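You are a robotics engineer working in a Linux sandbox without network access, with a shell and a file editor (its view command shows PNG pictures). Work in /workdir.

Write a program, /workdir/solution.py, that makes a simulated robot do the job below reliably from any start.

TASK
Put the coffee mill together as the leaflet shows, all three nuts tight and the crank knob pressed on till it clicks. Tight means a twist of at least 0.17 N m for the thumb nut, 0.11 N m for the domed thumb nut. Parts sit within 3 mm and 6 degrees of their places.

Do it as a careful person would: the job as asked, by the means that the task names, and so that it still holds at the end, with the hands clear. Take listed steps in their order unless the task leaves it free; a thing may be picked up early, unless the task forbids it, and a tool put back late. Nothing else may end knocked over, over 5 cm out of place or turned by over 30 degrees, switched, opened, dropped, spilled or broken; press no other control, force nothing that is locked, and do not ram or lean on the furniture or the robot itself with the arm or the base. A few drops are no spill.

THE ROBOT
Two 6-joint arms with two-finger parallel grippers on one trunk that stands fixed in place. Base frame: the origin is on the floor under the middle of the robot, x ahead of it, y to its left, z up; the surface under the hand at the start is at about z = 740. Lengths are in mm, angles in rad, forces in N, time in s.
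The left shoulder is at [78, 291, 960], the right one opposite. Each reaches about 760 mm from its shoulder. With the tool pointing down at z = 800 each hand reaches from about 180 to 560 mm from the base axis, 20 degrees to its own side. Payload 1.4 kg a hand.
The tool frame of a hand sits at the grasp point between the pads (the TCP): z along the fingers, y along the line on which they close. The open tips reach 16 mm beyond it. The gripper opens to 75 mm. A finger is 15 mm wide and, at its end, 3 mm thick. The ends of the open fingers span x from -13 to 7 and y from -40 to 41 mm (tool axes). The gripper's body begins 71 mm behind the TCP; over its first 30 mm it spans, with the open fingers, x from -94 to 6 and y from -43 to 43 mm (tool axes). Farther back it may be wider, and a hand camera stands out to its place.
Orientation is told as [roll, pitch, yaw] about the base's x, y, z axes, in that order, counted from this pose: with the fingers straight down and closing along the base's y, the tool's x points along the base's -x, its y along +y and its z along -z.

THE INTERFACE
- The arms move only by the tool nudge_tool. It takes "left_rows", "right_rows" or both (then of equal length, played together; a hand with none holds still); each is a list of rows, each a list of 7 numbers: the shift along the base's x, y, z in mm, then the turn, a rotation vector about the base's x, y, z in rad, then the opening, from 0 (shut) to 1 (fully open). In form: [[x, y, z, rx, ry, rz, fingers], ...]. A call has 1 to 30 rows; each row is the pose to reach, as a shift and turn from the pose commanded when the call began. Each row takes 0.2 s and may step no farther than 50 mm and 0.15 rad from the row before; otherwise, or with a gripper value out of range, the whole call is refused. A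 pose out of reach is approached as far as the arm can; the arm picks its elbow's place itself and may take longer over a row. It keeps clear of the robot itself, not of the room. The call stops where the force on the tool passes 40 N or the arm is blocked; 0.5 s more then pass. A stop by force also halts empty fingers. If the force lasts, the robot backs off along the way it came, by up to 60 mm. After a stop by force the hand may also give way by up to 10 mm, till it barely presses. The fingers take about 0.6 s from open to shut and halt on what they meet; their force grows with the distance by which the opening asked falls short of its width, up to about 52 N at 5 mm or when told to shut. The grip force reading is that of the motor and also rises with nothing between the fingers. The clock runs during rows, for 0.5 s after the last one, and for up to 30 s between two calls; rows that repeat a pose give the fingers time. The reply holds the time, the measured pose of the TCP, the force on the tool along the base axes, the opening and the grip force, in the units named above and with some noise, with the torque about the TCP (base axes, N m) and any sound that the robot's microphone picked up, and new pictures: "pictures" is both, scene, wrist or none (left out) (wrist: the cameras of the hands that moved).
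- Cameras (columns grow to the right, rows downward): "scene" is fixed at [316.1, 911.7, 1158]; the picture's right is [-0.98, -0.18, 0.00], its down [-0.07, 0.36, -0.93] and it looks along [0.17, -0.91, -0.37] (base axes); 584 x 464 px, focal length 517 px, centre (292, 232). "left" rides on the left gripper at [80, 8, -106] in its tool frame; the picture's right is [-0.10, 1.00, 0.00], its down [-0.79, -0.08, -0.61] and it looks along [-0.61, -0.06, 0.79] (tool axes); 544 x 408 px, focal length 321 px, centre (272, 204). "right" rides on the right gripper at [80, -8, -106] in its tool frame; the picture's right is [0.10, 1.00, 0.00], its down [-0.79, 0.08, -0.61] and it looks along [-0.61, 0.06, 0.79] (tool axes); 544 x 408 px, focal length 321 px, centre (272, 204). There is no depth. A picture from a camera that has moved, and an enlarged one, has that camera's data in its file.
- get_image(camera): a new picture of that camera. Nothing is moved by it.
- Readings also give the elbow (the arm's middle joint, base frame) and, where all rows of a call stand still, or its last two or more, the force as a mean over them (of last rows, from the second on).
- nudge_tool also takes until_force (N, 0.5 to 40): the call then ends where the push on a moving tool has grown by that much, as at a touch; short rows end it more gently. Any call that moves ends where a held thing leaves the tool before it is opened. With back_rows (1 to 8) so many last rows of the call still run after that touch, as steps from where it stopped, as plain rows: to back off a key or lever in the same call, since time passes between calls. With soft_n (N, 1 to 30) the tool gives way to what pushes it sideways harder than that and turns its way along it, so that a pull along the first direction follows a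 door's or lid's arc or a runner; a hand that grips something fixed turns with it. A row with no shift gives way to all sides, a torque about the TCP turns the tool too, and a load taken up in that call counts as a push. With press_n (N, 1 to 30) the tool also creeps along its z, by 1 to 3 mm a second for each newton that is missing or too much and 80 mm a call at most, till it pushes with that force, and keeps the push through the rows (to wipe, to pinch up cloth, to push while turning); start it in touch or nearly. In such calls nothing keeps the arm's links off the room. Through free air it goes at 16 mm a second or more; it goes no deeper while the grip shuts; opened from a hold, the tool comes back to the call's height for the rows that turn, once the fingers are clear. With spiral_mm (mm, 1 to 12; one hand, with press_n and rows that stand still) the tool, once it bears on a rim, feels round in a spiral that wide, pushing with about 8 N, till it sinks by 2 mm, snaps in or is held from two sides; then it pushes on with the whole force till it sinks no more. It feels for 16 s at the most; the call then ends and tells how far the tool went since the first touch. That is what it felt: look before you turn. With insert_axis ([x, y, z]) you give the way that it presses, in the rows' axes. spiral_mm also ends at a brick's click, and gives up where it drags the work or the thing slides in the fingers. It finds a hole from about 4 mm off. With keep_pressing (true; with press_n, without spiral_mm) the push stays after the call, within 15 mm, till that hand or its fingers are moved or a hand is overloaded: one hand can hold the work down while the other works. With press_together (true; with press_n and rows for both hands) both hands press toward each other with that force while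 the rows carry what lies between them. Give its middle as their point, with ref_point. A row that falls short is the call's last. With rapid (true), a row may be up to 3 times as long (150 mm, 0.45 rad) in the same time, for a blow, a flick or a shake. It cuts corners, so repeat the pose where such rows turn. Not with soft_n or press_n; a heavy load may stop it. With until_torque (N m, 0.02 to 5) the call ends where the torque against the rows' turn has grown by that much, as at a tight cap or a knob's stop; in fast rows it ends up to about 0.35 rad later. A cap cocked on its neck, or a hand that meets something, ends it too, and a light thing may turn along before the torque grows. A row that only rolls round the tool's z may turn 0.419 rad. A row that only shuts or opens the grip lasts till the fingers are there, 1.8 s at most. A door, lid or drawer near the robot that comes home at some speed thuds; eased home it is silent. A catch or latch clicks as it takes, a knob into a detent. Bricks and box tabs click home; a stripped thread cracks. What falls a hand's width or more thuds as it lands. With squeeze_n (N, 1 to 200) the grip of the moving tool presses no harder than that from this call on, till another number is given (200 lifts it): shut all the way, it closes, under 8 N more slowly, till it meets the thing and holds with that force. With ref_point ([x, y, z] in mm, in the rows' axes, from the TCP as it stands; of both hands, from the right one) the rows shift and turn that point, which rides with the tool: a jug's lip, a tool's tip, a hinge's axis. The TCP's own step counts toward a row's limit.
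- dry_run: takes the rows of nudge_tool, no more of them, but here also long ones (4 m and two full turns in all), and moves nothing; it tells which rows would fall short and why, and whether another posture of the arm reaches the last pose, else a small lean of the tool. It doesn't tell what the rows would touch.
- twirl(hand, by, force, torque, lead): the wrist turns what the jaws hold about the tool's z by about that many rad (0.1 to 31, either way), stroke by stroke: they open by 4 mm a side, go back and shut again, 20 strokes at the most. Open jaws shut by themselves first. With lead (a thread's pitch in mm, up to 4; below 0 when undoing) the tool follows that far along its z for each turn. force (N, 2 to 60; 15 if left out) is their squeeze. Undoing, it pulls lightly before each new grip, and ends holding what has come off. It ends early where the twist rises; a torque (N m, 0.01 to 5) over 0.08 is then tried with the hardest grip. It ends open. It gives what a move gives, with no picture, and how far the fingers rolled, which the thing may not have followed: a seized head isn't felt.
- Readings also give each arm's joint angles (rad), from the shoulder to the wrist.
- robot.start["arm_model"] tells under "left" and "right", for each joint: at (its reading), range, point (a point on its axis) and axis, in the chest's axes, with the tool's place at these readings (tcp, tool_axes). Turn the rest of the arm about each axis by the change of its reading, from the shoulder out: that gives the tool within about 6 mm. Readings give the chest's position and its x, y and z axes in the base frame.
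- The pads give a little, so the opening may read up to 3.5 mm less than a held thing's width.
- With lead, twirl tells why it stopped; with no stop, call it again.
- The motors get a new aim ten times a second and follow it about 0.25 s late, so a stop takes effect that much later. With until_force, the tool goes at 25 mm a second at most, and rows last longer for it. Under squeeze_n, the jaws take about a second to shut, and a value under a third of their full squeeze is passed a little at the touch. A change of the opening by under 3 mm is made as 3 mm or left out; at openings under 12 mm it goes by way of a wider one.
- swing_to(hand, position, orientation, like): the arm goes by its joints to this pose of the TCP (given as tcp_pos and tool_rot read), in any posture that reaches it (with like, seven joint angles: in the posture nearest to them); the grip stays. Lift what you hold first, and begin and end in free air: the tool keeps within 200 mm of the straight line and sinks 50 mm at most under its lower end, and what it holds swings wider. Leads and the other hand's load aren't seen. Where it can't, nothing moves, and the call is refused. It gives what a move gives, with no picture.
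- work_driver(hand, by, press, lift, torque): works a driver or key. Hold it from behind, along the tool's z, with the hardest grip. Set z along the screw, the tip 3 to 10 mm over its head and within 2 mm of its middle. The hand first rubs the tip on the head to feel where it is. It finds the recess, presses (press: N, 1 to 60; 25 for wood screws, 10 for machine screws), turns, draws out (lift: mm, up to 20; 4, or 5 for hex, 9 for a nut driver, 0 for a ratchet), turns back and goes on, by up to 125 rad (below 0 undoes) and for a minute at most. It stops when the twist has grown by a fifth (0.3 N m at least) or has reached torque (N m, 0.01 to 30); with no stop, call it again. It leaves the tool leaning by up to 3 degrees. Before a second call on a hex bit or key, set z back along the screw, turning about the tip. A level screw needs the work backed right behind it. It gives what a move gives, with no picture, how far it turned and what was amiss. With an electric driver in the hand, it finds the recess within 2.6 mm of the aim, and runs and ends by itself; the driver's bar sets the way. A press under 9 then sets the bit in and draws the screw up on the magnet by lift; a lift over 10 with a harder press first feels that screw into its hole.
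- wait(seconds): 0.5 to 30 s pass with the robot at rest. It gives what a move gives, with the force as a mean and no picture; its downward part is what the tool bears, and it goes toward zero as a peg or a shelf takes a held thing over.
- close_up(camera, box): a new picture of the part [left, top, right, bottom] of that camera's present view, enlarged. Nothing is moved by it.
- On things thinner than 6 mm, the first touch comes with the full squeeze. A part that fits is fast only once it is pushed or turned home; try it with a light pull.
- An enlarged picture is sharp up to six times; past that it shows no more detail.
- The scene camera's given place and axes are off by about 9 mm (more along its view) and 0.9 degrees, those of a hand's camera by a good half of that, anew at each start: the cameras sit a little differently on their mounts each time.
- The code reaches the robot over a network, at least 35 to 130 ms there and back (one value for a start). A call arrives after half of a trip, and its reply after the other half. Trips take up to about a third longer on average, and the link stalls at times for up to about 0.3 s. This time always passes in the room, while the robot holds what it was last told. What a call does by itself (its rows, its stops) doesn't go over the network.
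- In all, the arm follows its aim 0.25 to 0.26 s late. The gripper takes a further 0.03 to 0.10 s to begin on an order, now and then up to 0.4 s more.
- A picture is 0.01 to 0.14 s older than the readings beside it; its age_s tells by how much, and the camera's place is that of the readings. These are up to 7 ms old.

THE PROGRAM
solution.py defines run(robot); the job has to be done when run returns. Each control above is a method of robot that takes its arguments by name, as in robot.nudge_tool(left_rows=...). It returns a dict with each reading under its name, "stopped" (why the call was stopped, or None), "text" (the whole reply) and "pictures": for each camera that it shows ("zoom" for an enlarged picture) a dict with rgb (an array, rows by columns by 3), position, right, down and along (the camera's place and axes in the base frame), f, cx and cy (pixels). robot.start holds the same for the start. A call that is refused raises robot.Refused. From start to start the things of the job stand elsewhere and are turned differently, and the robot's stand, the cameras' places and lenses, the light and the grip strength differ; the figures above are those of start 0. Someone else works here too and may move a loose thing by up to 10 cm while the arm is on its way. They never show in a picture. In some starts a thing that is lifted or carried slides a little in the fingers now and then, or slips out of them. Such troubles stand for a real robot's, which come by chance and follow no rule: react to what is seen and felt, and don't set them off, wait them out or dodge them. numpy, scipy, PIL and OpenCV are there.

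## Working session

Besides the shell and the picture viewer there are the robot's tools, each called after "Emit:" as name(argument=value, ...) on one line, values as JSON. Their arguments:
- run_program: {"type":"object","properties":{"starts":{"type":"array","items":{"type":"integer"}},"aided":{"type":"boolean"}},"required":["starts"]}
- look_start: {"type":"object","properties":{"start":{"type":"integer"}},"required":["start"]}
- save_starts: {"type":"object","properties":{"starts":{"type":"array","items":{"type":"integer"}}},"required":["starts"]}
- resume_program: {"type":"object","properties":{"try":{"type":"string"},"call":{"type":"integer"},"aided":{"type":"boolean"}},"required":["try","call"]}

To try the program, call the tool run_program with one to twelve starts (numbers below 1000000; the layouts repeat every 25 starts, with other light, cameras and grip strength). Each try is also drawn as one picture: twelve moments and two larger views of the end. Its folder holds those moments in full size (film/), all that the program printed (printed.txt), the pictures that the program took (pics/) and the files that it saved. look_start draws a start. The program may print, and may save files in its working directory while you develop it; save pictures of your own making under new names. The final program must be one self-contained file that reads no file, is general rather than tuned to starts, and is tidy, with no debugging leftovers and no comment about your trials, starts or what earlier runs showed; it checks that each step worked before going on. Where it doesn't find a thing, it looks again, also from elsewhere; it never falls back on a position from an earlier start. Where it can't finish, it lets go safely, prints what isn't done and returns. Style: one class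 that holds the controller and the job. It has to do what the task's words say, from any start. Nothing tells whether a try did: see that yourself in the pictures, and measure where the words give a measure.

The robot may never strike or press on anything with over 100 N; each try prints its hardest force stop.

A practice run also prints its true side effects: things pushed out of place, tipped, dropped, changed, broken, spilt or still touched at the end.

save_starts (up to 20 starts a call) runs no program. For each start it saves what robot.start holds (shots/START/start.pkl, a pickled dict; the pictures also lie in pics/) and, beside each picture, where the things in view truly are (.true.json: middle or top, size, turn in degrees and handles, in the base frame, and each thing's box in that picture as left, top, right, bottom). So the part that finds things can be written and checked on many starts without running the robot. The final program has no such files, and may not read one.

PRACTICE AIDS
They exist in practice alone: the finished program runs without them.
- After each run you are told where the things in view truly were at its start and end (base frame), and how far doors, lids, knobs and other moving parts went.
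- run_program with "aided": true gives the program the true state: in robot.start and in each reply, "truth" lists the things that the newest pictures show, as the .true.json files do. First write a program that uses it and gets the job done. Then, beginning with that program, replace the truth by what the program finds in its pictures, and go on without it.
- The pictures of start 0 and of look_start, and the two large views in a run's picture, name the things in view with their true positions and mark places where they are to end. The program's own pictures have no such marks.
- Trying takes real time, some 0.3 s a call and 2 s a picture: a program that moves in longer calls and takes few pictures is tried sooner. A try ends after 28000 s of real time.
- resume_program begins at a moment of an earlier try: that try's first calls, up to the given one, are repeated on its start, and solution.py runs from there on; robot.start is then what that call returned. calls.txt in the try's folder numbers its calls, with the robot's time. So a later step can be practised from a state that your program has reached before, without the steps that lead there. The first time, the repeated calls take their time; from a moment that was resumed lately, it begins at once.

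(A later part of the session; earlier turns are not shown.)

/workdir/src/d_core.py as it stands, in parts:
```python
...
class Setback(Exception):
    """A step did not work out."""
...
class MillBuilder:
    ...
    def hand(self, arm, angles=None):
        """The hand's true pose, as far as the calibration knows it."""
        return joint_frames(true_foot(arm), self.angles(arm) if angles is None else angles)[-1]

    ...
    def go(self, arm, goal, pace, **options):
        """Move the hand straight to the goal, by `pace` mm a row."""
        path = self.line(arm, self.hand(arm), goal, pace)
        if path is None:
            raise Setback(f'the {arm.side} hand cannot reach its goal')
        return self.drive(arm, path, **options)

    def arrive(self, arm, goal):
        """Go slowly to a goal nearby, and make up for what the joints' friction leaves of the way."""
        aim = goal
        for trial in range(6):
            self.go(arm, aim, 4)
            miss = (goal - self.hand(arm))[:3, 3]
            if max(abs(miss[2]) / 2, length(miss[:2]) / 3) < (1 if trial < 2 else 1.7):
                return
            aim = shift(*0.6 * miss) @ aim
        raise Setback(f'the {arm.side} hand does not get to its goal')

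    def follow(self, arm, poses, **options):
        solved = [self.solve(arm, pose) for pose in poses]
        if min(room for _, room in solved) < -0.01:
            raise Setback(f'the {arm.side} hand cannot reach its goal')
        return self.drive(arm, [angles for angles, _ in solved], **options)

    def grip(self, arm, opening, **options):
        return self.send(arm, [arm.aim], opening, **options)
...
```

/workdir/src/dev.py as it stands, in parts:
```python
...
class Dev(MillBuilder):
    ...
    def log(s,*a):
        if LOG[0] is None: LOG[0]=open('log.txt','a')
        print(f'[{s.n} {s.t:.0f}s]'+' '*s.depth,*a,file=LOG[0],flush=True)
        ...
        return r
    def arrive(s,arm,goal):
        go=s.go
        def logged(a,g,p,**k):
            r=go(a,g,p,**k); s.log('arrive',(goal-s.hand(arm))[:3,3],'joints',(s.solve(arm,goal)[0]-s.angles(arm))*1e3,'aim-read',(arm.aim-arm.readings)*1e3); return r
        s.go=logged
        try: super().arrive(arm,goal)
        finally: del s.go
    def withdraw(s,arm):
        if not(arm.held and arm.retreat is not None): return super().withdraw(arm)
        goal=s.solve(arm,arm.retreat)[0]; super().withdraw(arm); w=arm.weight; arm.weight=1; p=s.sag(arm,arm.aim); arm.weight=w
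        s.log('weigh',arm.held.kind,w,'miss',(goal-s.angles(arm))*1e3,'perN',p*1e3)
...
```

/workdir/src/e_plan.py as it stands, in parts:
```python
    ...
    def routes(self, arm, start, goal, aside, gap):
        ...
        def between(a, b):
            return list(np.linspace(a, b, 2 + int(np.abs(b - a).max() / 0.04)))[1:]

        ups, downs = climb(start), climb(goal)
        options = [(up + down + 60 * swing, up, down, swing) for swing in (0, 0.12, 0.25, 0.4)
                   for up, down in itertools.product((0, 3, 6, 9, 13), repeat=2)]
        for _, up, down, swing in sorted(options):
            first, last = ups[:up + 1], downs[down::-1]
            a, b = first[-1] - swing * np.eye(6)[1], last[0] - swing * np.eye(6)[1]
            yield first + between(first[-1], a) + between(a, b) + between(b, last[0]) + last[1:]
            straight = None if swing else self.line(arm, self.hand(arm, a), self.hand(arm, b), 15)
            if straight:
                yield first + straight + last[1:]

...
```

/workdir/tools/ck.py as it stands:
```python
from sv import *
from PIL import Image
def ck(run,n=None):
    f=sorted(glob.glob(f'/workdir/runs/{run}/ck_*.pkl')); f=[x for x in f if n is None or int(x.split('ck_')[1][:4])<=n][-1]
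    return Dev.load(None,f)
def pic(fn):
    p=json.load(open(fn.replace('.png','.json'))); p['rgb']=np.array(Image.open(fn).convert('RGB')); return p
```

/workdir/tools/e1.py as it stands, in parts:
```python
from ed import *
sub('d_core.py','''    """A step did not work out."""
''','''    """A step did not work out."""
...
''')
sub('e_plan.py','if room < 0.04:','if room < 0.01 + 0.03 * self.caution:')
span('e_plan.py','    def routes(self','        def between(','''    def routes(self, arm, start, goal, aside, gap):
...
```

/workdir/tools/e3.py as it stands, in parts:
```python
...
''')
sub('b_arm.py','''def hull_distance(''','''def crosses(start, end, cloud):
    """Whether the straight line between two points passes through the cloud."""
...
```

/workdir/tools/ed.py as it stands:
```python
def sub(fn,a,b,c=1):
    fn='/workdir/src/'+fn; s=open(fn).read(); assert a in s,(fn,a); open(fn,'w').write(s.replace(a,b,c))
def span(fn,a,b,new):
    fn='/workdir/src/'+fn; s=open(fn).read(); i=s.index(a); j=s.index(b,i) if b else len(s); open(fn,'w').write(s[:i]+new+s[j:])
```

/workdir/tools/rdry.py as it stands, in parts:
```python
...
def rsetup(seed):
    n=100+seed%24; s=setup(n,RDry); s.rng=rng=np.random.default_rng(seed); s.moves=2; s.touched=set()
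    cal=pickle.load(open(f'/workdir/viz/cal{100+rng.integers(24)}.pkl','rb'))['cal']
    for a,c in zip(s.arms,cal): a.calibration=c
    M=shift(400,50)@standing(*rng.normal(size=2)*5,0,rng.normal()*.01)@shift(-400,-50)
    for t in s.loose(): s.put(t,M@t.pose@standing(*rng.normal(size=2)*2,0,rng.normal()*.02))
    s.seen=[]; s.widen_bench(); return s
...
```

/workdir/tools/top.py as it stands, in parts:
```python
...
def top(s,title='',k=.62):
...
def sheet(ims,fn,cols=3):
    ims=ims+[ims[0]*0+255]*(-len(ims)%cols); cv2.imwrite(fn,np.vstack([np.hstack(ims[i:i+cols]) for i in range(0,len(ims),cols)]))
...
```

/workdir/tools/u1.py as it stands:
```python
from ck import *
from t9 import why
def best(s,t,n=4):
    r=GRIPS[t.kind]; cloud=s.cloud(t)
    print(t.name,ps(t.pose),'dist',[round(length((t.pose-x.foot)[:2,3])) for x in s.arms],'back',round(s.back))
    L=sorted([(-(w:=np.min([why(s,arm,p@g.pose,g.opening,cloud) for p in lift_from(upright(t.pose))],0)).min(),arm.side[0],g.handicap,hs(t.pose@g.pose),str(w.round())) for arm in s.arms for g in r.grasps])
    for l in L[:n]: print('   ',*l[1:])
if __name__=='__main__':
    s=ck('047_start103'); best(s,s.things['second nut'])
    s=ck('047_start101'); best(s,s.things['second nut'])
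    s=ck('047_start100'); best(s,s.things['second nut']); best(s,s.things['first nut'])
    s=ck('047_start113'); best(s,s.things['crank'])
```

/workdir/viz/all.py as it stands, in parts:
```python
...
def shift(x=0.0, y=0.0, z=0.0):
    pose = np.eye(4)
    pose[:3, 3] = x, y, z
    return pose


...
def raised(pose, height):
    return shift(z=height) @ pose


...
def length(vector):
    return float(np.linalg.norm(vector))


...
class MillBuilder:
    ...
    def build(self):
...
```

Emit:
run_program(starts=[100,101,103,104,105,109,112,113,115,120,122], aided=true)

```text
start 100: the program ran to its end; ended at 93 s after 25 calls; force stops 0; side effects: none; picture: runs/048_start100/film.png
truly, at the start (base frame, mm): coffee mill case middle [565.0, 148.0, 794.0], turned -173.0 degrees; mill drawer middle [289.0, 30.0, 763.0], turned 0.0 degrees; grinding ring middle [458.0, 10.0, 752.0], turned 143.0 degrees; spindle middle [569.0, -70.0, 813.0], turned -82.0 degrees; hopper middle [544.0, 337.0, 760.0], turned 159.0 degrees; hopper lid middle [353.0, 297.0, 751.0], turned 176.0 degrees; bush middle [440.0, 155.0, 745.0], turned -73.0 degrees; setting wheel middle [389.0, 178.0, 744.0], turned 92.0 degrees; crank middle [350.0, 409.0, 750.0], turned 85.0 degrees; washer middle [518.0, -77.0, 774.0], turned -82.0 degrees; thumb nut middle [378.0, -7.0, 752.0], turned 32.0 degrees; thumb nut middle [690.0, -98.0, 752.0], turned -8.0 degrees; domed thumb nut middle [369.0, -67.0, 751.0], turned -6.0 degrees; crank knob middle [301.0, -71.0, 757.0], turned 166.0 degrees; bamboo peg middle [365.0, -155.0, 790.0], turned -90.0 degrees; bamboo peg middle [365.0, -199.0, 790.0], turned -90.0 degrees
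truly, at the end (base frame, mm): coffee mill case middle [565.0, 148.0, 794.0], turned -173.0 degrees; mill drawer middle [289.0, 30.0, 763.0], turned 0.0 degrees; grinding ring middle [458.0, 10.0, 752.0], turned 143.0 degrees; spindle middle [569.0, -70.0, 813.0], turned -82.0 degrees; hopper middle [544.0, 337.0, 760.0], turned 159.0 degrees; hopper lid middle [353.0, 297.0, 751.0], turned 176.0 degrees; bush middle [440.0, 155.0, 745.0], turned -73.0 degrees; setting wheel middle [389.0, 178.0, 744.0], turned 92.0 degrees; crank middle [350.0, 409.0, 750.0], turned 85.0 degrees; washer middle [518.0, -77.0, 774.0], turned -82.0 degrees; thumb nut middle [378.0, -7.0, 752.0], turned 32.0 degrees; thumb nut middle [690.0, -98.0, 752.0], turned -8.0 degrees; domed thumb nut middle [369.0, -67.0, 751.0], turned -6.0 degrees; crank knob middle [301.0, -71.0, 757.0], turned 166.0 degrees; bamboo rail middle [315.0, -405.0, 751.0], turned -90.0 degrees; bamboo rail middle [373.0, -405.0, 751.0], turned -90.0 degrees
second nut: neither hand can take the second nut to a free spot
second nut: neither hand can take the second nut to a free spot
second nut: neither hand can take the second nut to a free spot
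second nut: neither hand can take the second nut to a free spot
second nut: neither hand can take the second nut to a free spot
second nut: neither hand can take the second nut to a free spot
second nut: neither hand can take the second nut to a free spot
second nut: neither hand can take the second nut to a free spot
second nut: neither hand can take the second nut to a free spot
second nut: neither hand can take the second nut to a free spot
second nut: neither hand can take the second nut to a free spot
second nut: neither hand can take the second nut to a free spot
second nut: neither hand can take the second nut to a free spot
second nut: neither hand can take the second nut to a free spot

start 101: the program ran to its end; ended at 150 s after 59 calls; force stops 0; side effects: none; picture: runs/048_start101/film.png
truly, at the start (base frame, mm): coffee mill case middle [531.0, 86.0, 794.0], turned 81.0 degrees; mill drawer middle [371.0, 74.0, 763.0], turned 1.0 degrees; grinding ring middle [437.0, -56.0, 752.0], turned 104.0 degrees; spindle middle [680.0, -116.0, 813.0], turned -100.0 degrees; hopper middle [608.0, 293.0, 760.0], turned -166.0 degrees; hopper lid middle [441.0, 258.0, 751.0], turned 89.0 degrees; bush middle [531.0, -187.0, 745.0], turned 178.0 degrees; setting wheel middle [456.0, -169.0, 744.0], turned 76.0 degrees; crank middle [360.0, 231.0, 750.0], turned 101.0 degrees; washer middle [629.0, -107.0, 774.0], turned -100.0 degrees; thumb nut middle [349.0, -121.0, 752.0], turned 128.0 degrees; thumb nut middle [674.0, 27.0, 752.0], turned 58.0 degrees; domed thumb nut middle [413.0, 185.0, 751.0], turned 0.0 degrees; crank knob middle [541.0, -49.0, 757.0], turned 37.0 degrees; bamboo rail middle [365.0, -505.0, 751.0], turned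 -90.0 degrees; bamboo rail middle [423.0, -505.0, 751.0], turned -90.0 degrees
truly, at the end (base frame, mm): coffee mill case middle [531.0, 86.0, 794.0], turned 81.0 degrees; mill drawer middle [371.0, 74.0, 763.0], turned 1.0 degrees; grinding ring middle [437.0, -56.0, 752.0], turned 104.0 degrees; spindle middle [680.0, -116.0, 813.0], turned -100.0 degrees; hopper middle [608.0, 293.0, 760.0], turned -166.0 degrees; hopper lid middle [441.0, 258.0, 751.0], turned 89.0 degrees; bush middle [531.0, -187.0, 745.0], turned 178.0 degrees; setting wheel middle [456.0, -169.0, 744.0], turned 76.0 degrees; crank middle [360.0, 231.0, 750.0], turned 101.0 degrees; washer middle [629.0, -107.0, 774.0], turned -100.0 degrees; thumb nut middle [349.0, -121.0, 752.0], turned 128.0 degrees; thumb nut middle [380.0, -28.0, 752.0], turned 59.0 degrees; domed thumb nut middle [413.0, 185.0, 751.0], turned 0.0 degrees; crank knob middle [541.0, -49.0, 757.0], turned 37.0 degrees; bamboo rail middle [365.0, -505.0, 751.0], turned -90.0 degrees; bamboo peg middle [415.0, -299.0, 790.0], turned -90.0 degrees
second nut: neither hand can take the second nut to a free spot
second nut: the right hand does not get to its goal

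start 103: the program ran to its end; ended at 201 s after 78 calls; force stops 0; side effects: none; picture: runs/048_start103/film.png
truly, at the start (base frame, mm): coffee mill case middle [530.0, 188.0, 794.0], turned 26.0 degrees; mill drawer middle [338.0, 198.0, 763.0], turned -102.0 degrees; grinding ring middle [610.0, 7.0, 752.0], turned 34.0 degrees; spindle middle [516.0, -33.0, 813.0], turned -114.0 degrees; hopper middle [514.0, 369.0, 760.0], turned 2.0 degrees; hopper lid middle [388.0, 354.0, 751.0], turned -91.0 degrees; bush middle [263.0, 396.0, 745.0], turned 161.0 degrees; setting wheel middle [319.0, 101.0, 744.0], turned 164.0 degrees; crank middle [306.0, 323.0, 750.0], turned -95.0 degrees; washer middle [468.0, -11.0, 774.0], turned -114.0 degrees; thumb nut middle [301.0, -136.0, 752.0], turned -146.0 degrees; thumb nut middle [714.0, -86.0, 752.0], turned 36.0 degrees; domed thumb nut middle [397.0, 18.0, 751.0], turned -33.0 degrees; crank knob middle [300.0, 0.0, 757.0], turned 52.0 degrees; bamboo rail middle [315.0, -405.0, 751.0], turned -90.0 degrees; bamboo rail middle [373.0, -405.0, 751.0], turned -90.0 degrees
truly, at the end (base frame, mm): coffee mill case middle [530.0, 188.0, 794.0], turned 26.0 degrees; mill drawer middle [338.0, 198.0, 763.0], turned -102.0 degrees; grinding ring middle [362.0, -61.0, 752.0], turned 4.0 degrees; spindle middle [516.0, -33.0, 813.0], turned -114.0 degrees; hopper middle [514.0, 369.0, 760.0], turned 2.0 degrees; hopper lid middle [388.0, 354.0, 751.0], turned -91.0 degrees; bush middle [263.0, 396.0, 745.0], turned 161.0 degrees; setting wheel middle [319.0, 101.0, 744.0], turned 164.0 degrees; crank middle [306.0, 323.0, 750.0], turned -95.0 degrees; washer middle [468.0, -11.0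, 774.0], turned -114.0 degrees; thumb nut middle [301.0, -136.0, 752.0], turned -146.0 degrees; thumb nut middle [294.0, -59.0, 752.0], turned 112.0 degrees; domed thumb nut middle [397.0, 18.0, 751.0], turned -33.0 degrees; crank knob middle [300.0, 0.0, 757.0], turned 52.0 degrees; bamboo rail middle [315.0, -405.0, 751.0], turned -90.0 degrees; bamboo rail middle [373.0, -405.0, 751.0], turned -90.0 degrees

start 104: the program ran to its end; ended at 183 s after 85 calls; force stops 0; side effects: none; picture: runs/048_start104/film.png
truly, at the start (base frame, mm): coffee mill case middle [455.0, 105.0, 794.0], turned 155.0 degrees; mill drawer middle [233.0, 53.0, 763.0], turned 173.0 degrees; grinding ring middle [213.0, -110.0, 752.0], turned -44.0 degrees; spindle middle [362.0, -66.0, 813.0], turned -64.0 degrees; hopper middle [463.0, 317.0, 760.0], turned 109.0 degrees; hopper lid middle [317.0, 279.0, 751.0], turned -84.0 degrees; setting wheel middle [285.0, 182.0, 744.0], turned -36.0 degrees; washer middle [315.0, -89.0, 774.0], turned -64.0 degrees; thumb nut middle [520.0, -61.0, 752.0], turned 19.0 degrees; thumb nut middle [307.0, 122.0, 752.0], turned 123.0 degrees; domed thumb nut middle [574.0, -193.0, 751.0], turned -174.0 degrees; crank knob middle [438.0, -44.0, 757.0], turned 147.0 degrees; spindle block middle [339.0, -77.0, 756.0], turned -64.0 degrees; bamboo peg middle [265.0, -255.0, 790.0], turned -90.0 degrees; bamboo peg middle [307.0, -255.0, 790.0], turned -90.0 degrees; bamboo peg middle [349.0, -255.0, 790.0], turned -90.0 degrees
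truly, at the end (base frame, mm): coffee mill case middle [455.0, 105.0, 794.0], turned 155.0 degrees; mill drawer middle [233.0, 53.0, 763.0], turned 173.0 degrees; grinding ring middle [240.0, -139.0, 752.0], turned -29.0 degrees; spindle middle [362.0, -66.0, 813.0], turned -64.0 degrees; hopper middle [463.0, 317.0, 760.0], turned 109.0 degrees; hopper lid middle [317.0, 279.0, 751.0], turned -84.0 degrees; bush middle [312.0, -13.0, 745.0], turned -30.0 degrees; setting wheel middle [285.0, 182.0, 744.0], turned -36.0 degrees; crank middle [246.0, 306.0, 750.0], turned -90.0 degrees; washer middle [315.0, -89.0, 774.0], turned -64.0 degrees; thumb nut middle [520.0, -61.0, 752.0], turned 19.0 degrees; thumb nut middle [307.0, 122.0, 752.0], turned 123.0 degrees; domed thumb nut middle [574.0, -193.0, 751.0], turned -174.0 degrees; crank knob middle [438.0, -44.0, 757.0], turned 147.0 degrees; bamboo peg middle [265.0, -299.0, 790.0], turned -90.0 degrees; bamboo peg middle [307.0, -299.0, 790.0], turned -90.0 degrees
crank: the crank lies the other way round

start 105: the program ran to its end; ended at 165 s after 68 calls; force stops 0; side effects: none; picture: runs/048_start105/film.png
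truly, at the start (base frame, mm): coffee mill case middle [576.0, 189.0, 794.0], turned -91.0 degrees; mill drawer middle [408.0, 165.0, 763.0], turned -155.0 degrees; grinding ring middle [365.0, 46.0, 752.0], turned 22.0 degrees; spindle middle [527.0, 42.0, 813.0], turned -87.0 degrees; hopper middle [637.0, 348.0, 760.0], turned -3.0 degrees; hopper lid middle [499.0, 331.0, 751.0], turned -81.0 degrees; bush middle [408.0, 294.0, 745.0], turned -22.0 degrees; setting wheel middle [454.0, -29.0, 744.0], turned -161.0 degrees; crank middle [370.0, 366.0, 750.0], turned -147.0 degrees; washer middle [475.0, 39.0, 774.0], turned -87.0 degrees; thumb nut middle [376.0, -16.0, 752.0], turned -8.0 degrees; thumb nut middle [634.0, -88.0, 752.0], turned 157.0 degrees; domed thumb nut middle [579.0, -41.0, 751.0], turned -151.0 degrees; crank knob middle [353.0, -106.0, 757.0], turned 56.0 degrees; bamboo rail middle [365.0, -405.0, 751.0], turned -90.0 degrees; bamboo rail middle [423.0, -405.0, 751.0], turned -90.0 degrees
truly, at the end (base frame, mm): coffee mill case middle [576.0, 189.0, 794.0], turned -91.0 degrees; mill drawer middle [408.0, 165.0, 763.0], turned -155.0 degrees; grinding ring middle [365.0, 46.0, 752.0], turned 22.0 degrees; spindle middle [527.0, 42.0, 813.0], turned -87.0 degrees; hopper middle [635.0, 363.0, 760.0], turned 2.0 degrees; hopper lid middle [499.0, 331.0, 751.0], turned -81.0 degrees; bush middle [408.0, 294.0, 745.0], turned -22.0 degrees; setting wheel middle [454.0, -29.0, 744.0], turned -161.0 degrees; crank middle [370.0, 366.0, 750.0], turned -147.0 degrees; thumb nut middle [376.0, -16.0, 752.0], turned -8.0 degrees; thumb nut middle [424.0, 17.0, 752.0], turned -157.0 degrees; domed thumb nut middle [579.0, -41.0, 751.0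], turned -151.0 degrees; crank knob middle [353.0, -106.0, 757.0], turned 56.0 degrees; bamboo rail middle [365.0, -405.0, 751.0], turned -90.0 degrees; bamboo rail middle [423.0, -405.0, 751.0], turned -90.0 degrees; bamboo peg middle [415.0, -199.0, 790.0], turned -90.0 degrees

start 109: the program ran to its end; ended at 153 s after 61 calls; force stops 0; side effects: none; picture: runs/048_start109/film.png
truly, at the start (base frame, mm): coffee mill case middle [480.0, 124.0, 794.0], turned -91.0 degrees; mill drawer middle [336.0, 137.0, 763.0], turned 3.0 degrees; grinding ring middle [390.0, 2.0, 752.0], turned -173.0 degrees; spindle middle [615.0, -96.0, 813.0], turned -68.0 degrees; hopper middle [579.0, 279.0, 760.0], turned 2.0 degrees; hopper lid middle [366.0, 281.0, 751.0], turned -109.0 degrees; bush middle [321.0, -75.0, 745.0], turned 145.0 degrees; setting wheel middle [395.0, -88.0, 744.0], turned -99.0 degrees; crank middle [461.0, 365.0, 750.0], turned 95.0 degrees; washer middle [567.0, -115.0, 774.0], turned -68.0 degrees; thumb nut middle [484.0, -127.0, 752.0], turned -135.0 degrees; thumb nut middle [620.0, -30.0, 752.0], turned -36.0 degrees; domed thumb nut middle [618.0, 21.0, 751.0], turned -75.0 degrees; crank knob middle [331.0, -144.0, 757.0], turned 97.0 degrees; bamboo peg middle [365.0, -205.0, 790.0], turned -90.0 degrees; bamboo peg middle [365.0, -249.0, 790.0], turned -90.0 degrees
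truly, at the end (base frame, mm): coffee mill case middle [480.0, 124.0, 794.0], turned -91.0 degrees; mill drawer middle [336.0, 137.0, 763.0], turned 3.0 degrees; grinding ring middle [390.0, 2.0, 752.0], turned -173.0 degrees; spindle middle [615.0, -96.0, 813.0], turned -68.0 degrees; hopper middle [579.0, 279.0, 760.0], turned 2.0 degrees; hopper lid middle [366.0, 281.0, 751.0], turned -109.0 degrees; bush middle [321.0, -75.0, 745.0], turned 145.0 degrees; setting wheel middle [395.0, -88.0, 744.0], turned -99.0 degrees; crank middle [461.0, 365.0, 750.0], turned 95.0 degrees; washer middle [567.0, -115.0, 774.0], turned -68.0 degrees; thumb nut middle [484.0, -127.0, 752.0], turned -135.0 degrees; thumb nut middle [318.0, 7.0, 752.0], turned -6.0 degrees; domed thumb nut middle [476.0, 5.0, 751.0], turned -75.0 degrees; crank knob middle [331.0, -144.0, 757.0], turned 97.0 degrees; bamboo rail middle [315.0, -455.0, 751.0], turned -90.0 degrees; bamboo rail middle [373.0, -455.0, 751.0], turned -90.0 degrees

start 112: the program ran to its end; ended at 130 s after 46 calls; force stops 0; side effects: none; picture: runs/048_start112/film.png
truly, at the start (base frame, mm): coffee mill case middle [368.0, 153.0, 794.0], turned -92.0 degrees; mill drawer middle [215.0, 182.0, 763.0], turned -20.0 degrees; grinding ring middle [497.0, 40.0, 752.0], turned 4.0 degrees; spindle middle [523.0, -52.0, 813.0], turned -96.0 degrees; hopper middle [463.0, 310.0, 760.0], turned -93.0 degrees; hopper lid middle [313.0, 361.0, 751.0], turned 85.0 degrees; bush middle [411.0, -48.0, 745.0], turned -63.0 degrees; setting wheel middle [242.0, -16.0, 744.0], turned 65.0 degrees; crank middle [210.0, 349.0, 750.0], turned 133.0 degrees; washer middle [472.0, -47.0, 774.0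], turned -96.0 degrees; thumb nut middle [326.0, -104.0, 752.0], turned -32.0 degrees; thumb nut middle [484.0, 94.0, 752.0], turned 14.0 degrees; domed thumb nut middle [520.0, 195.0, 751.0], turned -66.0 degrees; crank knob middle [396.0, 8.0, 757.0], turned -94.0 degrees; bamboo peg middle [265.0, -155.0, 790.0], turned -90.0 degrees; bamboo peg middle [307.0, -155.0, 790.0], turned -90.0 degrees
truly, at the end (base frame, mm): coffee mill case middle [368.0, 153.0, 794.0], turned -92.0 degrees; mill drawer middle [215.0, 182.0, 763.0], turned -20.0 degrees; grinding ring middle [497.0, 40.0, 752.0], turned 4.0 degrees; hopper middle [463.0, 310.0, 760.0], turned -93.0 degrees; hopper lid middle [313.0, 361.0, 751.0], turned 85.0 degrees; bush middle [411.0, -48.0, 745.0], turned -63.0 degrees; setting wheel middle [242.0, -16.0, 744.0], turned 65.0 degrees; crank middle [228.0, 317.0, 750.0], turned -89.0 degrees; washer middle [472.0, -47.0, 774.0], turned -96.0 degrees; thumb nut middle [326.0, -104.0, 752.0], turned -32.0 degrees; thumb nut middle [484.0, 94.0, 752.0], turned 14.0 degrees; domed thumb nut middle [520.0, 195.0, 751.0], turned -66.0 degrees; crank knob middle [396.0, 8.0, 757.0], turned -94.0 degrees; bamboo rail middle [273.0, -405.0, 751.0], turned -90.0 degrees; bamboo rail middle [215.0, -405.0, 751.0], turned -90.0 degrees; bamboo peg middle [265.0, -199.0, 790.0], turned -90.0 degrees

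start 113: the program ran to its end; ended at 147 s after 63 calls; force stops 0; side effects: none; picture: runs/048_start113/film.png
truly, at the start (base frame, mm): coffee mill case middle [395.0, 188.0, 794.0], turned -5.0 degrees; mill drawer middle [219.0, 123.0, 763.0], turned 31.0 degrees; grinding ring middle [439.0, 34.0, 752.0], turned 56.0 degrees; spindle middle [505.0, -137.0, 813.0], turned -96.0 degrees; hopper middle [472.0, 382.0, 760.0], turned -4.0 degrees; hopper lid middle [290.0, 334.0, 751.0], turned -3.0 degrees; bush middle [269.0, -48.0, 745.0], turned 103.0 degrees; setting wheel middle [380.0, -105.0, 744.0], turned -116.0 degrees; crank middle [200.0, 371.0, 750.0], turned -82.0 degrees; washer middle [453.0, -132.0, 774.0], turned -96.0 degrees; thumb nut middle [288.0, -4.0, 752.0], turned -45.0 degrees; thumb nut middle [377.0, 29.0, 752.0], turned -87.0 degrees; domed thumb nut middle [434.0, -34.0, 751.0], turned 60.0 degrees; crank knob middle [207.0, -144.0, 757.0], turned -101.0 degrees; bamboo peg middle [307.0, -205.0, 790.0], turned -90.0 degrees; bamboo peg middle [265.0, -205.0, 790.0], turned -90.0 degrees
truly, at the end (base frame, mm): coffee mill case middle [395.0, 188.0, 794.0], turned -5.0 degrees; mill drawer middle [219.0, 123.0, 763.0], turned 31.0 degrees; grinding ring middle [439.0, 34.0, 752.0], turned 56.0 degrees; spindle middle [505.0, -137.0, 813.0], turned -96.0 degrees; hopper lid middle [290.0, 334.0, 751.0], turned -3.0 degrees; bush middle [269.0, -48.0, 745.0], turned 103.0 degrees; setting wheel middle [380.0, -105.0, 744.0], turned -116.0 degrees; crank middle [298.0, 431.0, 750.0], turned -15.0 degrees; washer middle [453.0, -132.0, 774.0], turned -96.0 degrees; thumb nut middle [288.0,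 -4.0, 752.0], turned -45.0 degrees; domed thumb nut middle [434.0, -34.0, 751.0], turned 60.0 degrees; crank knob middle [250.0, -114.0, 757.0], turned -101.0 degrees; bamboo rail middle [215.0, -455.0, 751.0], turned -90.0 degrees; bamboo rail middle [273.0, -455.0, 751.0], turned -90.0 degrees; bamboo peg middle [265.0, -249.0, 790.0], turned -90.0 degrees; bamboo peg middle [307.0, -249.0, 790.0], turned -90.0 degrees

start 115: the program ran to its end; ended at 253 s after 94 calls; force stops 0; side effects: none; picture: runs/048_start115/film.png
truly, at the start (base frame, mm): coffee mill case middle [403.0, 215.0, 794.0], turned -95.0 degrees; mill drawer middle [371.0, 46.0, 763.0], turned 80.0 degrees; grinding ring middle [530.0, 189.0, 752.0], turned 108.0 degrees; spindle middle [540.0, -4.0, 813.0], turned -69.0 degrees; hopper middle [543.0, 479.0, 760.0], turned -166.0 degrees; hopper lid middle [304.0, 375.0, 751.0], turned -161.0 degrees; bush middle [563.0, 85.0, 745.0], turned 85.0 degrees; setting wheel middle [254.0, 221.0, 744.0], turned -103.0 degrees; crank middle [233.0, 494.0, 750.0], turned 94.0 degrees; washer middle [492.0, -23.0, 774.0], turned -69.0 degrees; thumb nut middle [572.0, 265.0, 752.0], turned 134.0 degrees; thumb nut middle [287.0, 130.0, 752.0], turned 139.0 degrees; domed thumb nut middle [227.0, 63.0, 751.0], turned -16.0 degrees; crank knob middle [478.0, 75.0, 757.0], turned -169.0 degrees; bamboo peg middle [315.0, -105.0, 790.0], turned -90.0 degrees; bamboo peg middle [357.0, -105.0, 790.0], turned -90.0 degrees
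truly, at the end (base frame, mm): coffee mill case middle [403.0, 215.0, 794.0], turned -95.0 degrees; mill drawer middle [371.0, 46.0, 763.0], turned 80.0 degrees; grinding ring middle [530.0, 189.0, 752.0], turned 108.0 degrees; spindle middle [540.0, -4.0, 813.0], turned -69.0 degrees; hopper middle [543.0, 479.0, 760.0], turned -166.0 degrees; hopper lid middle [304.0, 375.0, 751.0], turned -161.0 degrees; bush middle [563.0, 85.0, 745.0], turned 85.0 degrees; setting wheel middle [254.0, 221.0, 744.0], turned -103.0 degrees; crank middle [239.0, 456.0, 750.0], turned 89.0 degrees; thumb nut middle [572.0, 265.0, 752.0], turned 134.0 degrees; thumb nut middle [287.0, 130.0, 752.0], turned 139.0 degrees; domed thumb nut middle [244.0, -6.0, 751.0], turned -42.0 degrees; bamboo rail middle [265.0, -355.0, 751.0], turned -90.0 degrees; bamboo rail middle [323.0, -355.0, 751.0], turned -90.0 degrees; drainer base middle [475.0, -355.0, 753.0], turned -90.0 degrees; bamboo peg middle [315.0, -149.0, 790.0], turned -90.0 degrees
dome: something has been moved

start 120: the program ran to its end; ended at 209 s after 101 calls; force stops 0; side effects: none; picture: runs/048_start120/film.png
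truly, at the start (base frame, mm): coffee mill case middle [385.0, 65.0, 794.0], turned -90.0 degrees; mill drawer middle [229.0, 68.0, 763.0], turned -170.0 degrees; grinding ring middle [284.0, -79.0, 752.0], turned -26.0 degrees; spindle middle [452.0, -96.0, 813.0], turned -107.0 degrees; hopper middle [477.0, 266.0, 760.0], turned 1.0 degrees; hopper lid middle [323.0, 215.0, 751.0], turned -23.0 degrees; bush middle [215.0, -156.0, 745.0], turned -168.0 degrees; setting wheel middle [328.0, -186.0, 744.0], turned -161.0 degrees; crank middle [241.0, 263.0, 750.0], turned 89.0 degrees; washer middle [403.0, -80.0, 774.0], turned -107.0 degrees; thumb nut middle [503.0, -196.0, 752.0], turned -96.0 degrees; thumb nut middle [489.0, 107.0, 752.0], turned -102.0 degrees; domed thumb nut middle [203.0, -109.0, 751.0], turned 128.0 degrees; crank knob middle [206.0, -207.0, 757.0], turned 108.0 degrees; bamboo peg middle [307.0, -255.0, 790.0], turned -90.0 degrees; bamboo peg middle [265.0, -255.0, 790.0], turned -90.0 degrees
truly, at the end (base frame, mm): coffee mill case middle [385.0, 65.0, 794.0], turned -90.0 degrees; mill drawer middle [229.0, 68.0, 763.0], turned -170.0 degrees; grinding ring middle [284.0, -79.0, 752.0], turned -26.0 degrees; spindle middle [452.0, -96.0, 813.0], turned -107.0 degrees; bush middle [230.0, -88.0, 745.0], turned -130.0 degrees; setting wheel middle [328.0, -186.0, 744.0], turned -161.0 degrees; crank middle [237.0, 267.0, 750.0], turned 87.0 degrees; washer middle [403.0, -80.0, 774.0], turned -107.0 degrees; thumb nut middle [503.0, -196.0, 752.0], turned -96.0 degrees; thumb nut middle [489.0, 107.0, 752.0], turned -102.0 degrees; domed thumb nut middle [319.0, 313.0, 751.0], turned 127.0 degrees; crank knob middle [264.0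, -140.0, 757.0], turned 122.0 degrees; bamboo peg middle [265.0, -299.0, 790.0], turned -90.0 degrees; bamboo rail middle [215.0, -505.0, 751.0], turned -90.0 degrees; bamboo rail middle [273.0, -505.0, 751.0], turned -90.0 degrees; bamboo peg middle [307.0, -299.0, 790.0], turned -90.0 degrees

start 122: the program ran to its end; ended at 166 s after 63 calls; force stops 0; side effects: none; picture: runs/048_start122/film.png
truly, at the start (base frame, mm): coffee mill case middle [466.0, 154.0, 794.0], turned -15.0 degrees; mill drawer middle [200.0, 316.0, 763.0], turned -170.0 degrees; grinding ring middle [308.0, 136.0, 752.0], turned -112.0 degrees; spindle middle [404.0, 2.0, 813.0], turned -99.0 degrees; hopper middle [477.0, 338.0, 760.0], turned -80.0 degrees; hopper lid middle [312.0, 312.0, 751.0], turned -91.0 degrees; bush middle [404.0, -90.0, 745.0], turned 124.0 degrees; setting wheel middle [221.0, 43.0, 744.0], turned -62.0 degrees; crank middle [305.0, 434.0, 750.0], turned -119.0 degrees; washer middle [353.0, 10.0, 774.0], turned -99.0 degrees; thumb nut middle [189.0, -111.0, 752.0], turned -141.0 degrees; thumb nut middle [554.0, -120.0, 752.0], turned -169.0 degrees; domed thumb nut middle [487.0, 10.0, 751.0], turned -14.0 degrees; crank knob middle [235.0, -55.0, 757.0], turned -116.0 degrees; bamboo peg middle [265.0, -155.0, 790.0], turned -90.0 degrees; bamboo peg middle [307.0, -155.0, 790.0], turned -90.0 degrees
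truly, at the end (base frame, mm): coffee mill case middle [466.0, 154.0, 794.0], turned -15.0 degrees; mill drawer middle [200.0, 316.0, 763.0], turned -170.0 degrees; grinding ring middle [308.0, 136.0, 752.0], turned -112.0 degrees; spindle middle [404.0, 2.0, 813.0], turned -99.0 degrees; hopper middle [477.0, 338.0, 760.0], turned -80.0 degrees; hopper lid middle [312.0, 312.0, 751.0], turned -91.0 degrees; bush middle [404.0, -90.0, 745.0], turned 124.0 degrees; setting wheel middle [259.0, 42.0, 744.0], turned -62.0 degrees; crank middle [305.0, 434.0, 750.0], turned -119.0 degrees; thumb nut middle [314.0, -63.0, 752.0], turned -81.0 degrees; domed thumb nut middle [487.0, 10.0, 751.0], turned -14.0 degrees; crank knob middle [235.0, -55.0, 757.0], turned -116.0 degrees; bamboo rail middle [273.0, -405.0, 751.0], turned -90.0 degrees; bamboo rail middle [215.0, -405.0, 751.0], turned -90.0 degrees; bamboo peg middle [265.0, -199.0, 790.0], turned -90.0 degrees; drainer base middle [425.0, -405.0, 753.0], turned -90.0 degrees
```

```bash
cd /workdir && for n in 101 103 105 109 104 113; do echo "## $n"; grep -E 'pick |arrive|grip . ..squeeze_n.: 200|SETBACK|held \(' runs/048_start$n/log.txt | sed -E 's/^\[([0-9]+) [0-9]+s\] */\1 /; s/\[ +/[/g; s/  +/ /g; s/\{.squeeze_n.: 200\}//' | cut -c1-150 | grep -v 'held' | head -22; done; cat /tmp/r0.txt /tmp/r1.txt
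```

```text
## 101
24 SETBACK second nut neither hand can take the second nut to a free spot < relay
24 pick right second nut (674,16,769 y45 p53)
29 arrive [-0.6 0.2 -2.6] joints [1.6 -3.2 17.1 -14.7 -3.1 2.2] aim-read [7. 17.6 -3.8 -18.8 -10.7 -3.8]
30 arrive [-2.1 -0.4 -3.3] joints [1.6 -1. 8.5 2.6 -3.1 2.2] aim-read [8.5 -32.6 23.7 -12.9 -14. 10.6]
31 arrive [3. 2. 8.9] joints [1.6 5.3 -41.6 27.4 -3.1 2.2] aim-read [8.7 -36.1 8.6 -8.9 -13.7 9.8]
32 arrive [-4.9 -2. -9.1] joints [1.3 -13.2 50.6 -17.5 -3.1 2.2] aim-read [8.9 11.7 16.5 3.2 -15. 9.1]
33 arrive [4.3 1.9 6.9] joints [0.7 28.3 -83.6 50.6 -3.1 2.2] aim-read [8.6 -26.5 -7.2 0.2 -14.5 8. ]
34 arrive [-2.2 -2.4 -7.1] joints [-0.9 21.2 -30.8 33.5 -3.1 2.2] aim-read [6.8 39.9 -46.6 42.3 -11.3 9.2]
34 SETBACK second nut the right hand does not get to its goal < relay pick arrive arrive
36 pick right second nut (673,12,771 y45 p53)
41 arrive [-0.8 -1.8 -5.1] joints [0.1 4.9 4.8 -1.6 -7. 3. ] aim-read [6. 23.7 -9.9 -11.4 -13.6 -2.9]
42 arrive [0.7 2. 4.2] joints [4.1 -2.6 -9.2 6.6 -7. 3. ] aim-read [-4.2 14.2 21.7 -18. -13.9 11.3]
43 arrive [-1.8 -2.5 -6.8] joints [-0.9 4.3 9.3 0.1 -5.4 0.5] aim-read [5.6 -26.8 -7. 8.5 -12.2 6.9]
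44 arrive [4.1 1.7 10.3] joints [0.8 8.4 -52.4 33.3 -5. 0.1] aim-read [-6.7 -32.1 -0.8 -5.4 -10.7 7.5]
45 arrive [-1.2 -0.1 -2.1] joints [1.8 -6.8 20.4 -11. -5. -0.9] aim-read [-6. 24.1 -23.3 16.3 -12.8 6.7]
47 grip r  20.3 (674,14,772 y45 p53)
## 103
36 pick left ring (596,7,771 y-15 p35)
42 arrive [3.9 -3.9 9.2] joints [-2.2 -11.2 -5.9 -6.6 -0.5 0.1] aim-read [-7.6 12.6 8.9 -14.1 -7.1 6.7]
43 arrive [-7.4 4.4 -12.6] joints [0.2 -15.9 75.5 -41.3 -0.5 -0.2] aim-read [-7.6 17.1 5.3 5.3 12.4 7.7]
44 arrive [1.7 -0.7 3.6] joints [0.8 3. -19.9 14.5 -1.6 -1.8] aim-read [-7. -36.4 18.1 -12.3 8.4 6. ]
45 arrive [1.1 -0. 1.9] joints [1.2 4.9 -18.5 14.9 -1.6 -1.8] aim-read [-6.3 -32.3 -21.6 20.9 -10.8 -8.6]
47 grip l  43.2 (595,7,773 y-15 p35)
58 pick right second nut (696,-88,769 y-0 p53)
64 arrive [-0.3 -0.4 -0.8] joints [-0.3 -0. 2.6 -1.3 -0.9 -1.6] aim-read [5.8 19.5 -11.4 -10.9 -7.5 5.1]
66 grip r  20.5 (699,-87,773 y0 p54)
## 105
24 pick left hopper (643,296,788 y-5 p35)
31 arrive [-0.5 0.8 -2.6] joints [1.2 8.2 -7.8 6.7 -0. -2.2] aim-read [-5. 24.8 7.4 -5.7 9.3 4.2]
32 arrive [-0.7 0.3 0.4] joints [0.3 -0.6 -2.1 6.6 -0. -2.2] aim-read [6.6 20. -12.7 10.3 -12.2 -11.4]
34 grip l  3.4 (641,295,789 y-4 p35)
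45 pick right second nut (630,-107,770 y-0 p35)
51 arrive [-0.6 -0.2 -2.8] joints [0.3 7.4 -5.2 3.4 -0.2 2.2] aim-read [8.3 24.7 8.8 -7.6 -6.8 11.7]
52 arrive [-1.6 -0.5 -2.4] joints [0.3 5.6 -5.2 9.4 0.2 2.2] aim-read [8.3 26.2 -14.3 -7.6 -6.5 11.7]
53 arrive [2.1 1.4 3.8] joints [0.3 3.5 -22.6 16.9 2.8 2.2] aim-read [8.4 21.7 7.9 -8.2 -3.9 11.1]
54 arrive [-2.5 -0.4 -1.5] joints [0.3 3.4 -6.3 16.9 2.8 2.2] aim-read [8.8 25. -19.7 25.2 14. 10.7]
56 grip r  20.7 (632,-108,772 y-0 p36)
## 109
24 pick right second nut (616,-27,770 y15 p41)
29 arrive [-0.2 0.5 0. ] joints [1.5 -4.2 11.2 -12.4 -1.1 4.2] aim-read [6.9 16.8 23.7 -17.9 -7.7 -3.8]
31 grip r  20.6 (613,-27,771 y15 p41)
42 pick right dome (613,23,759 y30 p47)
47 arrive [-0.1 0.7 -0.2] joints [0.7 -0.8 5.5 -9.1 2.9 5.7] aim-read [6.4 18.9 19.7 -16. -3.7 14.1]
49 grip r  22.1 (612,21,762 y30 p47)
## 104
24 pick right ring (219,-116,770 y-15 p20)
29 arrive [0.4 0.7 0.1] joints [-1.3 5.4 -6.5 5.3 4.9 1.3] aim-read [-8.2 15.7 7.8 -6.2 14.2 9. ]
31 grip r  43.0 (215,-118,773 y-15 p20)
42 pick left bush (212,190,758 y-45 p0)
48 arrive [0. -0.6 -0.4] joints [-5.4 3.4 -1.7 -1.2 3.2 0.9] aim-read [-10.6 12.3 11.2 -10.9 12.8 10.8]
50 grip l  16.5 (210,193,759 y-45 p0)
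61 pick left crank (232,326,764 y-43 p0)
65 SETBACK crank the crank lies the other way round < relay pick check_turn
65 pick left crank (227,329,760 y50 p2)
71 arrive [1.1 -0.7 0.8] joints [-2. -2.9 -1.9 2.6 -2.8 4.7] aim-read [-8.3 7.8 11.2 -8.2 -9.4 12.9]
73 grip l  20.8 (227,327,758 y49 p0)
## 113
24 pick right knob (206,-140,770 y45 p20)
29 arrive [0.5 0.2 -0.8] joints [0.6 5.1 -4.2 0.6 -1.2 3.8] aim-read [7. 16.3 9.6 -9.6 8.5 11.7]
31 grip r  28.6 (203,-141,771 y45 p20)
42 pick left crank (206,331,765 y8 p20)
49 arrive [1.2 -0.4 -1.7] joints [-3.4 7. -2.5 -6.8 -1.8 -4. ] aim-read [3.5 14.9 10.7 -15.1 -7.9 -10.5]
51 grip l  6.8 (200,334,766 y9 p20)
0 100 1391s cpu72 rel 10 mv 0 set 2 poor 1 crash 0 OK
2 102 1354s cpu52 rel 2 mv 1 set 0 poor 1 crash 0 OK
4 104 1501s cpu75 rel 8 mv 1 set 0 poor 0 crash 0 OK
6 106 1549s cpu40 rel 1 mv 1 set 1 poor 0 crash 0 OK
8 108 1330s cpu63 rel 3 mv 1 set 0 poor 0 crash 0 OK
1 101 1554s cpu67 rel 7 mv 1 set 0 poor 0 crash 0 OK
3 103 1362s cpu68 rel 4 mv 2 set 0 poor 0 crash 0 OK
5 105 1305s cpu67 rel 3 mv 0 set 0 poor 0 crash 0 OK
7 107 1302s cpu72 rel 4 mv 2 set 0 poor 0 crash 0 OK
```

```bash
cd /workdir/tools && cat > e2.py <<'E'
from ed import *
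span('d_core.py','    def arrive(','    def follow(','''    def arrive(self, arm, goal):
        """Go slowly down to a goal nearby; the shoulder alone makes up for what friction leaves of the way."""
        aim = goal
        for trial in range(4):
            self.go(arm, aim, 4)
            for _ in range(2):
                above = (self.hand(arm) - goal)[2, 3]
                if above > 2:
                    step = min(above, 8) / length((goal - arm.foot)[:2, 3])
                    self.send(arm, [arm.aim + step * SHOULDER] * 2, arm.asked)
            miss = (goal - self.hand(arm))[:3, 3]
            if max(abs(miss[2]) / 2.5, length(miss[:2]) / 3) < 1 + 0.3 * trial:
                return
            aim = shift(*0.5 * miss) @ aim
            self.go(arm, raised(aim, 15), 6)
        raise Setback(f'the {arm.side} hand does not get to its goal')

''')
sub('e_plan.py','np.eye(6)[1]','SHOULDER',2)
sub('b_arm.py','''LINKS = ''','''SHOULDER = np.eye(6)[1]
LINKS = ''')
span('dev.py','    def arrive(','    def withdraw(','''    def arrive(s,arm,goal):
        send=s.send
        def logged(a,aims,o,**k):
            r=send(a,aims,o,**k); s.log('arrive',len(aims),(goal-s.hand(arm))[:3,3]); return r
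        s.send=logged
        try: super().arrive(arm,goal)
        finally: del s.send
''')
E
python e2.py; sleep 420; cat /tmp/r0.txt /tmp/r1.txt | sort -n; grep -h 'SETBACK\|POORVIEW' ../viz/rdry*.txt | cut -c1-150 | head -40
```

```text
0 100 1391s cpu72 rel 10 mv 0 set 2 poor 1 crash 0 OK
1 101 1554s cpu67 rel 7 mv 1 set 0 poor 0 crash 0 OK
2 102 1354s cpu52 rel 2 mv 1 set 0 poor 1 crash 0 OK
3 103 1362s cpu68 rel 4 mv 2 set 0 poor 0 crash 0 OK
4 104 1501s cpu75 rel 8 mv 1 set 0 poor 0 crash 0 OK
5 105 1305s cpu67 rel 3 mv 0 set 0 poor 0 crash 0 OK
6 106 1549s cpu40 rel 1 mv 1 set 1 poor 0 crash 0 OK
7 107 1302s cpu72 rel 4 mv 2 set 0 poor 0 crash 0 OK
8 108 1330s cpu63 rel 3 mv 1 set 0 poor 0 crash 0 OK
9 109 1687s cpu55 rel 3 mv 2 set 1 poor 0 crash 0 OK
10 110 1322s cpu52 rel 3 mv 0 set 0 poor 0 crash 0 OK
11 111 1244s cpu42 rel 2 mv 2 set 0 poor 0 crash 0 OK
12 112 1353s cpu41 rel 3 mv 1 set 0 poor 0 crash 0 OK
13 113 1272s cpu48 rel 4 mv 1 set 0 poor 0 crash 0 OK
14 114 1284s cpu47 rel 2 mv 0 set 0 poor 0 crash 0 OK
15 115 1271s cpu59 rel 2 mv 1 set 0 poor 0 crash 0 OK
16 116 1501s cpu99 rel 10 mv 2 set 0 poor 0 crash 0 OK
17 117 1369s cpu56 rel 4 mv 2 set 1 poor 0 crash 0 OK
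18 118 1385s cpu68 rel 2 mv 2 set 2 poor 0 crash 0 OK
19 119 1377s cpu62 rel 4 mv 2 set 0 poor 0 crash 0 OK
20 120 1400s cpu50 rel 1 mv 0 set 0 poor 0 crash 0 OK
21 121 1354s cpu59 rel 2 mv 2 set 0 poor 0 crash 0 OK
22 122 388s cpu79 rel 30 mv 0 set 14 poor 0 crash 0 Not done: first nut, second nut, lid, bu
23 123 1255s cpu78 rel 2 mv 1 set 0 poor 0 crash 0 OK
[597s c42]SETBACK second nut neither hand can take the second nut to a free spot < finish_part fit fetch relay
[597s c43]SETBACK second nut neither hand can take the second nut to a free spot < finish_part fit fetch relay
[884s c56]POORVIEW spindle 32 left (357,184,979 y-14 p0)
[873s c39]SETBACK wheel neither hand can take the wheel to a free spot < finish_part fit fetch relay
[133s c17]SETBACK drawer no clear way for the left hand < finish_drawer put_drawer_in dock_case stand_case set_down set_down travel travel
[155s c25]SETBACK drawer no clear way for the left hand < finish_drawer put_drawer_in dock_case stand_case set_down set_down travel travel
[865s c40]POORVIEW spindle 26 left (319,75,979 y-42 p0)
[384s c63]SETBACK first nut neither hand can take the first nut to a free spot < finish_part fit fetch relay
[384s c64]SETBACK first nut neither hand can take the first nut to a free spot < finish_part fit fetch relay
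[384s c65]SETBACK first nut neither hand can take the first nut to a free spot < finish_part fit fetch relay
[384s c67]SETBACK first nut neither hand can take the first nut to a free spot < finish_part fit fetch relay
[384s c68]SETBACK first nut neither hand can take the first nut to a free spot < finish_part fit fetch relay
[384s c69]SETBACK first nut neither hand can take the first nut to a free spot < finish_part fit fetch relay
[384s c70]SETBACK first nut neither hand can take the first nut to a free spot < finish_part fit fetch relay
[384s c71]SETBACK first nut neither hand can take the first nut to a free spot < finish_part fit fetch relay
[384s c73]SETBACK first nut neither hand can take the first nut to a free spot < finish_part fit fetch relay
[384s c74]SETBACK first nut neither hand can take the first nut to a free spot < finish_part fit fetch relay
[384s c75]SETBACK first nut neither hand can take the first nut to a free spot < finish_part fit fetch relay
[384s c76]SETBACK first nut neither hand can take the first nut to a free spot < finish_part fit fetch relay
[384s c78]SETBACK first nut neither hand can take the first nut to a free spot < finish_part fit fetch relay
[384s c79]SETBACK first nut neither hand can take the first nut to a free spot < finish_part fit fetch relay
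[999s c34]SETBACK dome the hand has no room to turn < finish_part tighten free_arc
[1175s c50]SETBACK dome the hand has no room to turn < finish_part tighten free_arc
```

```bash
cd /workdir/tools && cat > u5.py <<'E'
from rdry import *
from u1 import best
from top import top,sheet
class Stop(BaseException): pass
def upto(seed,name):
    s=rsetup(seed); att=s.attempt
    def a(t,step):
        if t.name==name: raise Stop
        return att(t,step)
    s.attempt=a
    try:
        with contextlib.redirect_stdout(io.StringIO()): s.build()
    except Stop: pass
    del s.attempt; return s
if __name__=='__main__':
    ims=[]
    for a in sys.argv[1:]:
        seed,name=a.split(':'); name={'n1':'first nut','n2':'second nut'}.get(name,name)
        s=upto(int(seed),name); best(s,s.things[name],5); ims.append(top(s,a))
    sheet(ims,'/workdir/viz/top.png',2)
E
python u5.py 22:n1 6:wheel; grep -h 'choose_site\|free_arc\|NOWAY' ../viz/rdry9.txt ../viz/rdry17.txt ../viz/rdry18.txt | cut -c1-220
```

```text
first nut (185.7,-117.0,740.0 y-140.9 t0.0,0.0) dist [435, 222] back 574
    r 12 (193,-118,769 y-6 p30) [ 48.  -1.  56.   0.  29. 246.]
    r 12 (193,-116,769 y9 p30) [ 39.  -2.  57.  10.  29. 245.]
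    r 9 (192,-118,769 y-6 p20) [ 61.  -2.  49.   0.  48. 267.]
    l 9 (192,-118,769 y-6 p20) [ 16.  -2.  45.   0.  48. 267.]
    r 1.5 (187,-117,768 y-6 p0) [ 58.  -3.  25.   0.  70. 298.]
wheel (561.1,-83.3,740.0 y50.6 t0.0,0.0) dist [631, 546] back 595
    r 7 (557,-83,759 y-9 p35) [ 77. 275. 222.  24.  40.  35.]
    r 7 (557,-84,759 y6 p35) [ 90. 279. 222.  24.  40.  37.]
    r 7 (557,-85,759 y21 p35) [ 95. 277. 232.  24.  40.  30.]
    r 9 (557,-83,759 y-9 p41) [ 97. 255. 217.  24.  25.  46.]
    r 9 (557,-84,759 y6 p41) [113. 259. 217.  24.  25.  48.]
[60s c3]choose_site -> (380.0,122.0,740.0 y-94.0 t0.0,0.0)
[153s c9]choose_site -> (380.0,122.0,740.0 y-94.0 t0.0,0.0)
[361s c16]free_arc -> [18.8 84.7]
[676s c31]free_arc -> [-7.1 96. ]
[1175s c50]SETBACK dome the hand has no room to turn < finish_part tighten free_arc
[1202s c51]free_arc -> [48. 91.]
[60s c5]choose_site -> (380.0,146.0,740.0 y-134.0 t0.0,0.0)
[196s c19]choose_site -> (380.0,122.0,740.0 y-110.0 t0.0,0.0)
[403s c29]free_arc -> [-152.5   70.9]
[591s c32]free_arc -> [-20.9  96.5]
[1069s c50]free_arc -> [-146.6  -37.7]
[60s c5]choose_site -> (356.0,182.0,740.0 y-110.0 t0.0,0.0)
[89s c13]choose_site -> (344.0,194.0,740.0 y-118.0 t0.0,0.0)
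[133s c17] NOWAY from (499,49,882 y75 p20) [ 25. 303. 342.  24. 156. 124.] 21 to (388,200,877 y-75 p20) [ 24. 195. 260.  24. 151. 222.] 24
[144s c22]choose_site -> (368.0,182.0,740.0 y-94.0 t0.0,0.0)
[155s c25] NOWAY from (503,49,882 y74 p20) [ 20. 307. 345.  24. 156. 119.] 17 to (411,176,877 y-90 p20) [ 27. 206. 290.  24. 151. 225.] 24
[167s c30]choose_site -> (356.0,182.0,740.0 y-102.0 t0.0,0.0)
[268s c39]choose_site -> (356.0,134.0,740.0 y-110.0 t0.0,0.0)
[481s c50]free_arc -> [-150.    70.6]
[671s c53]free_arc -> [-23.  100.2]
[1129s c63]free_arc -> [-143.7   91.2]
```

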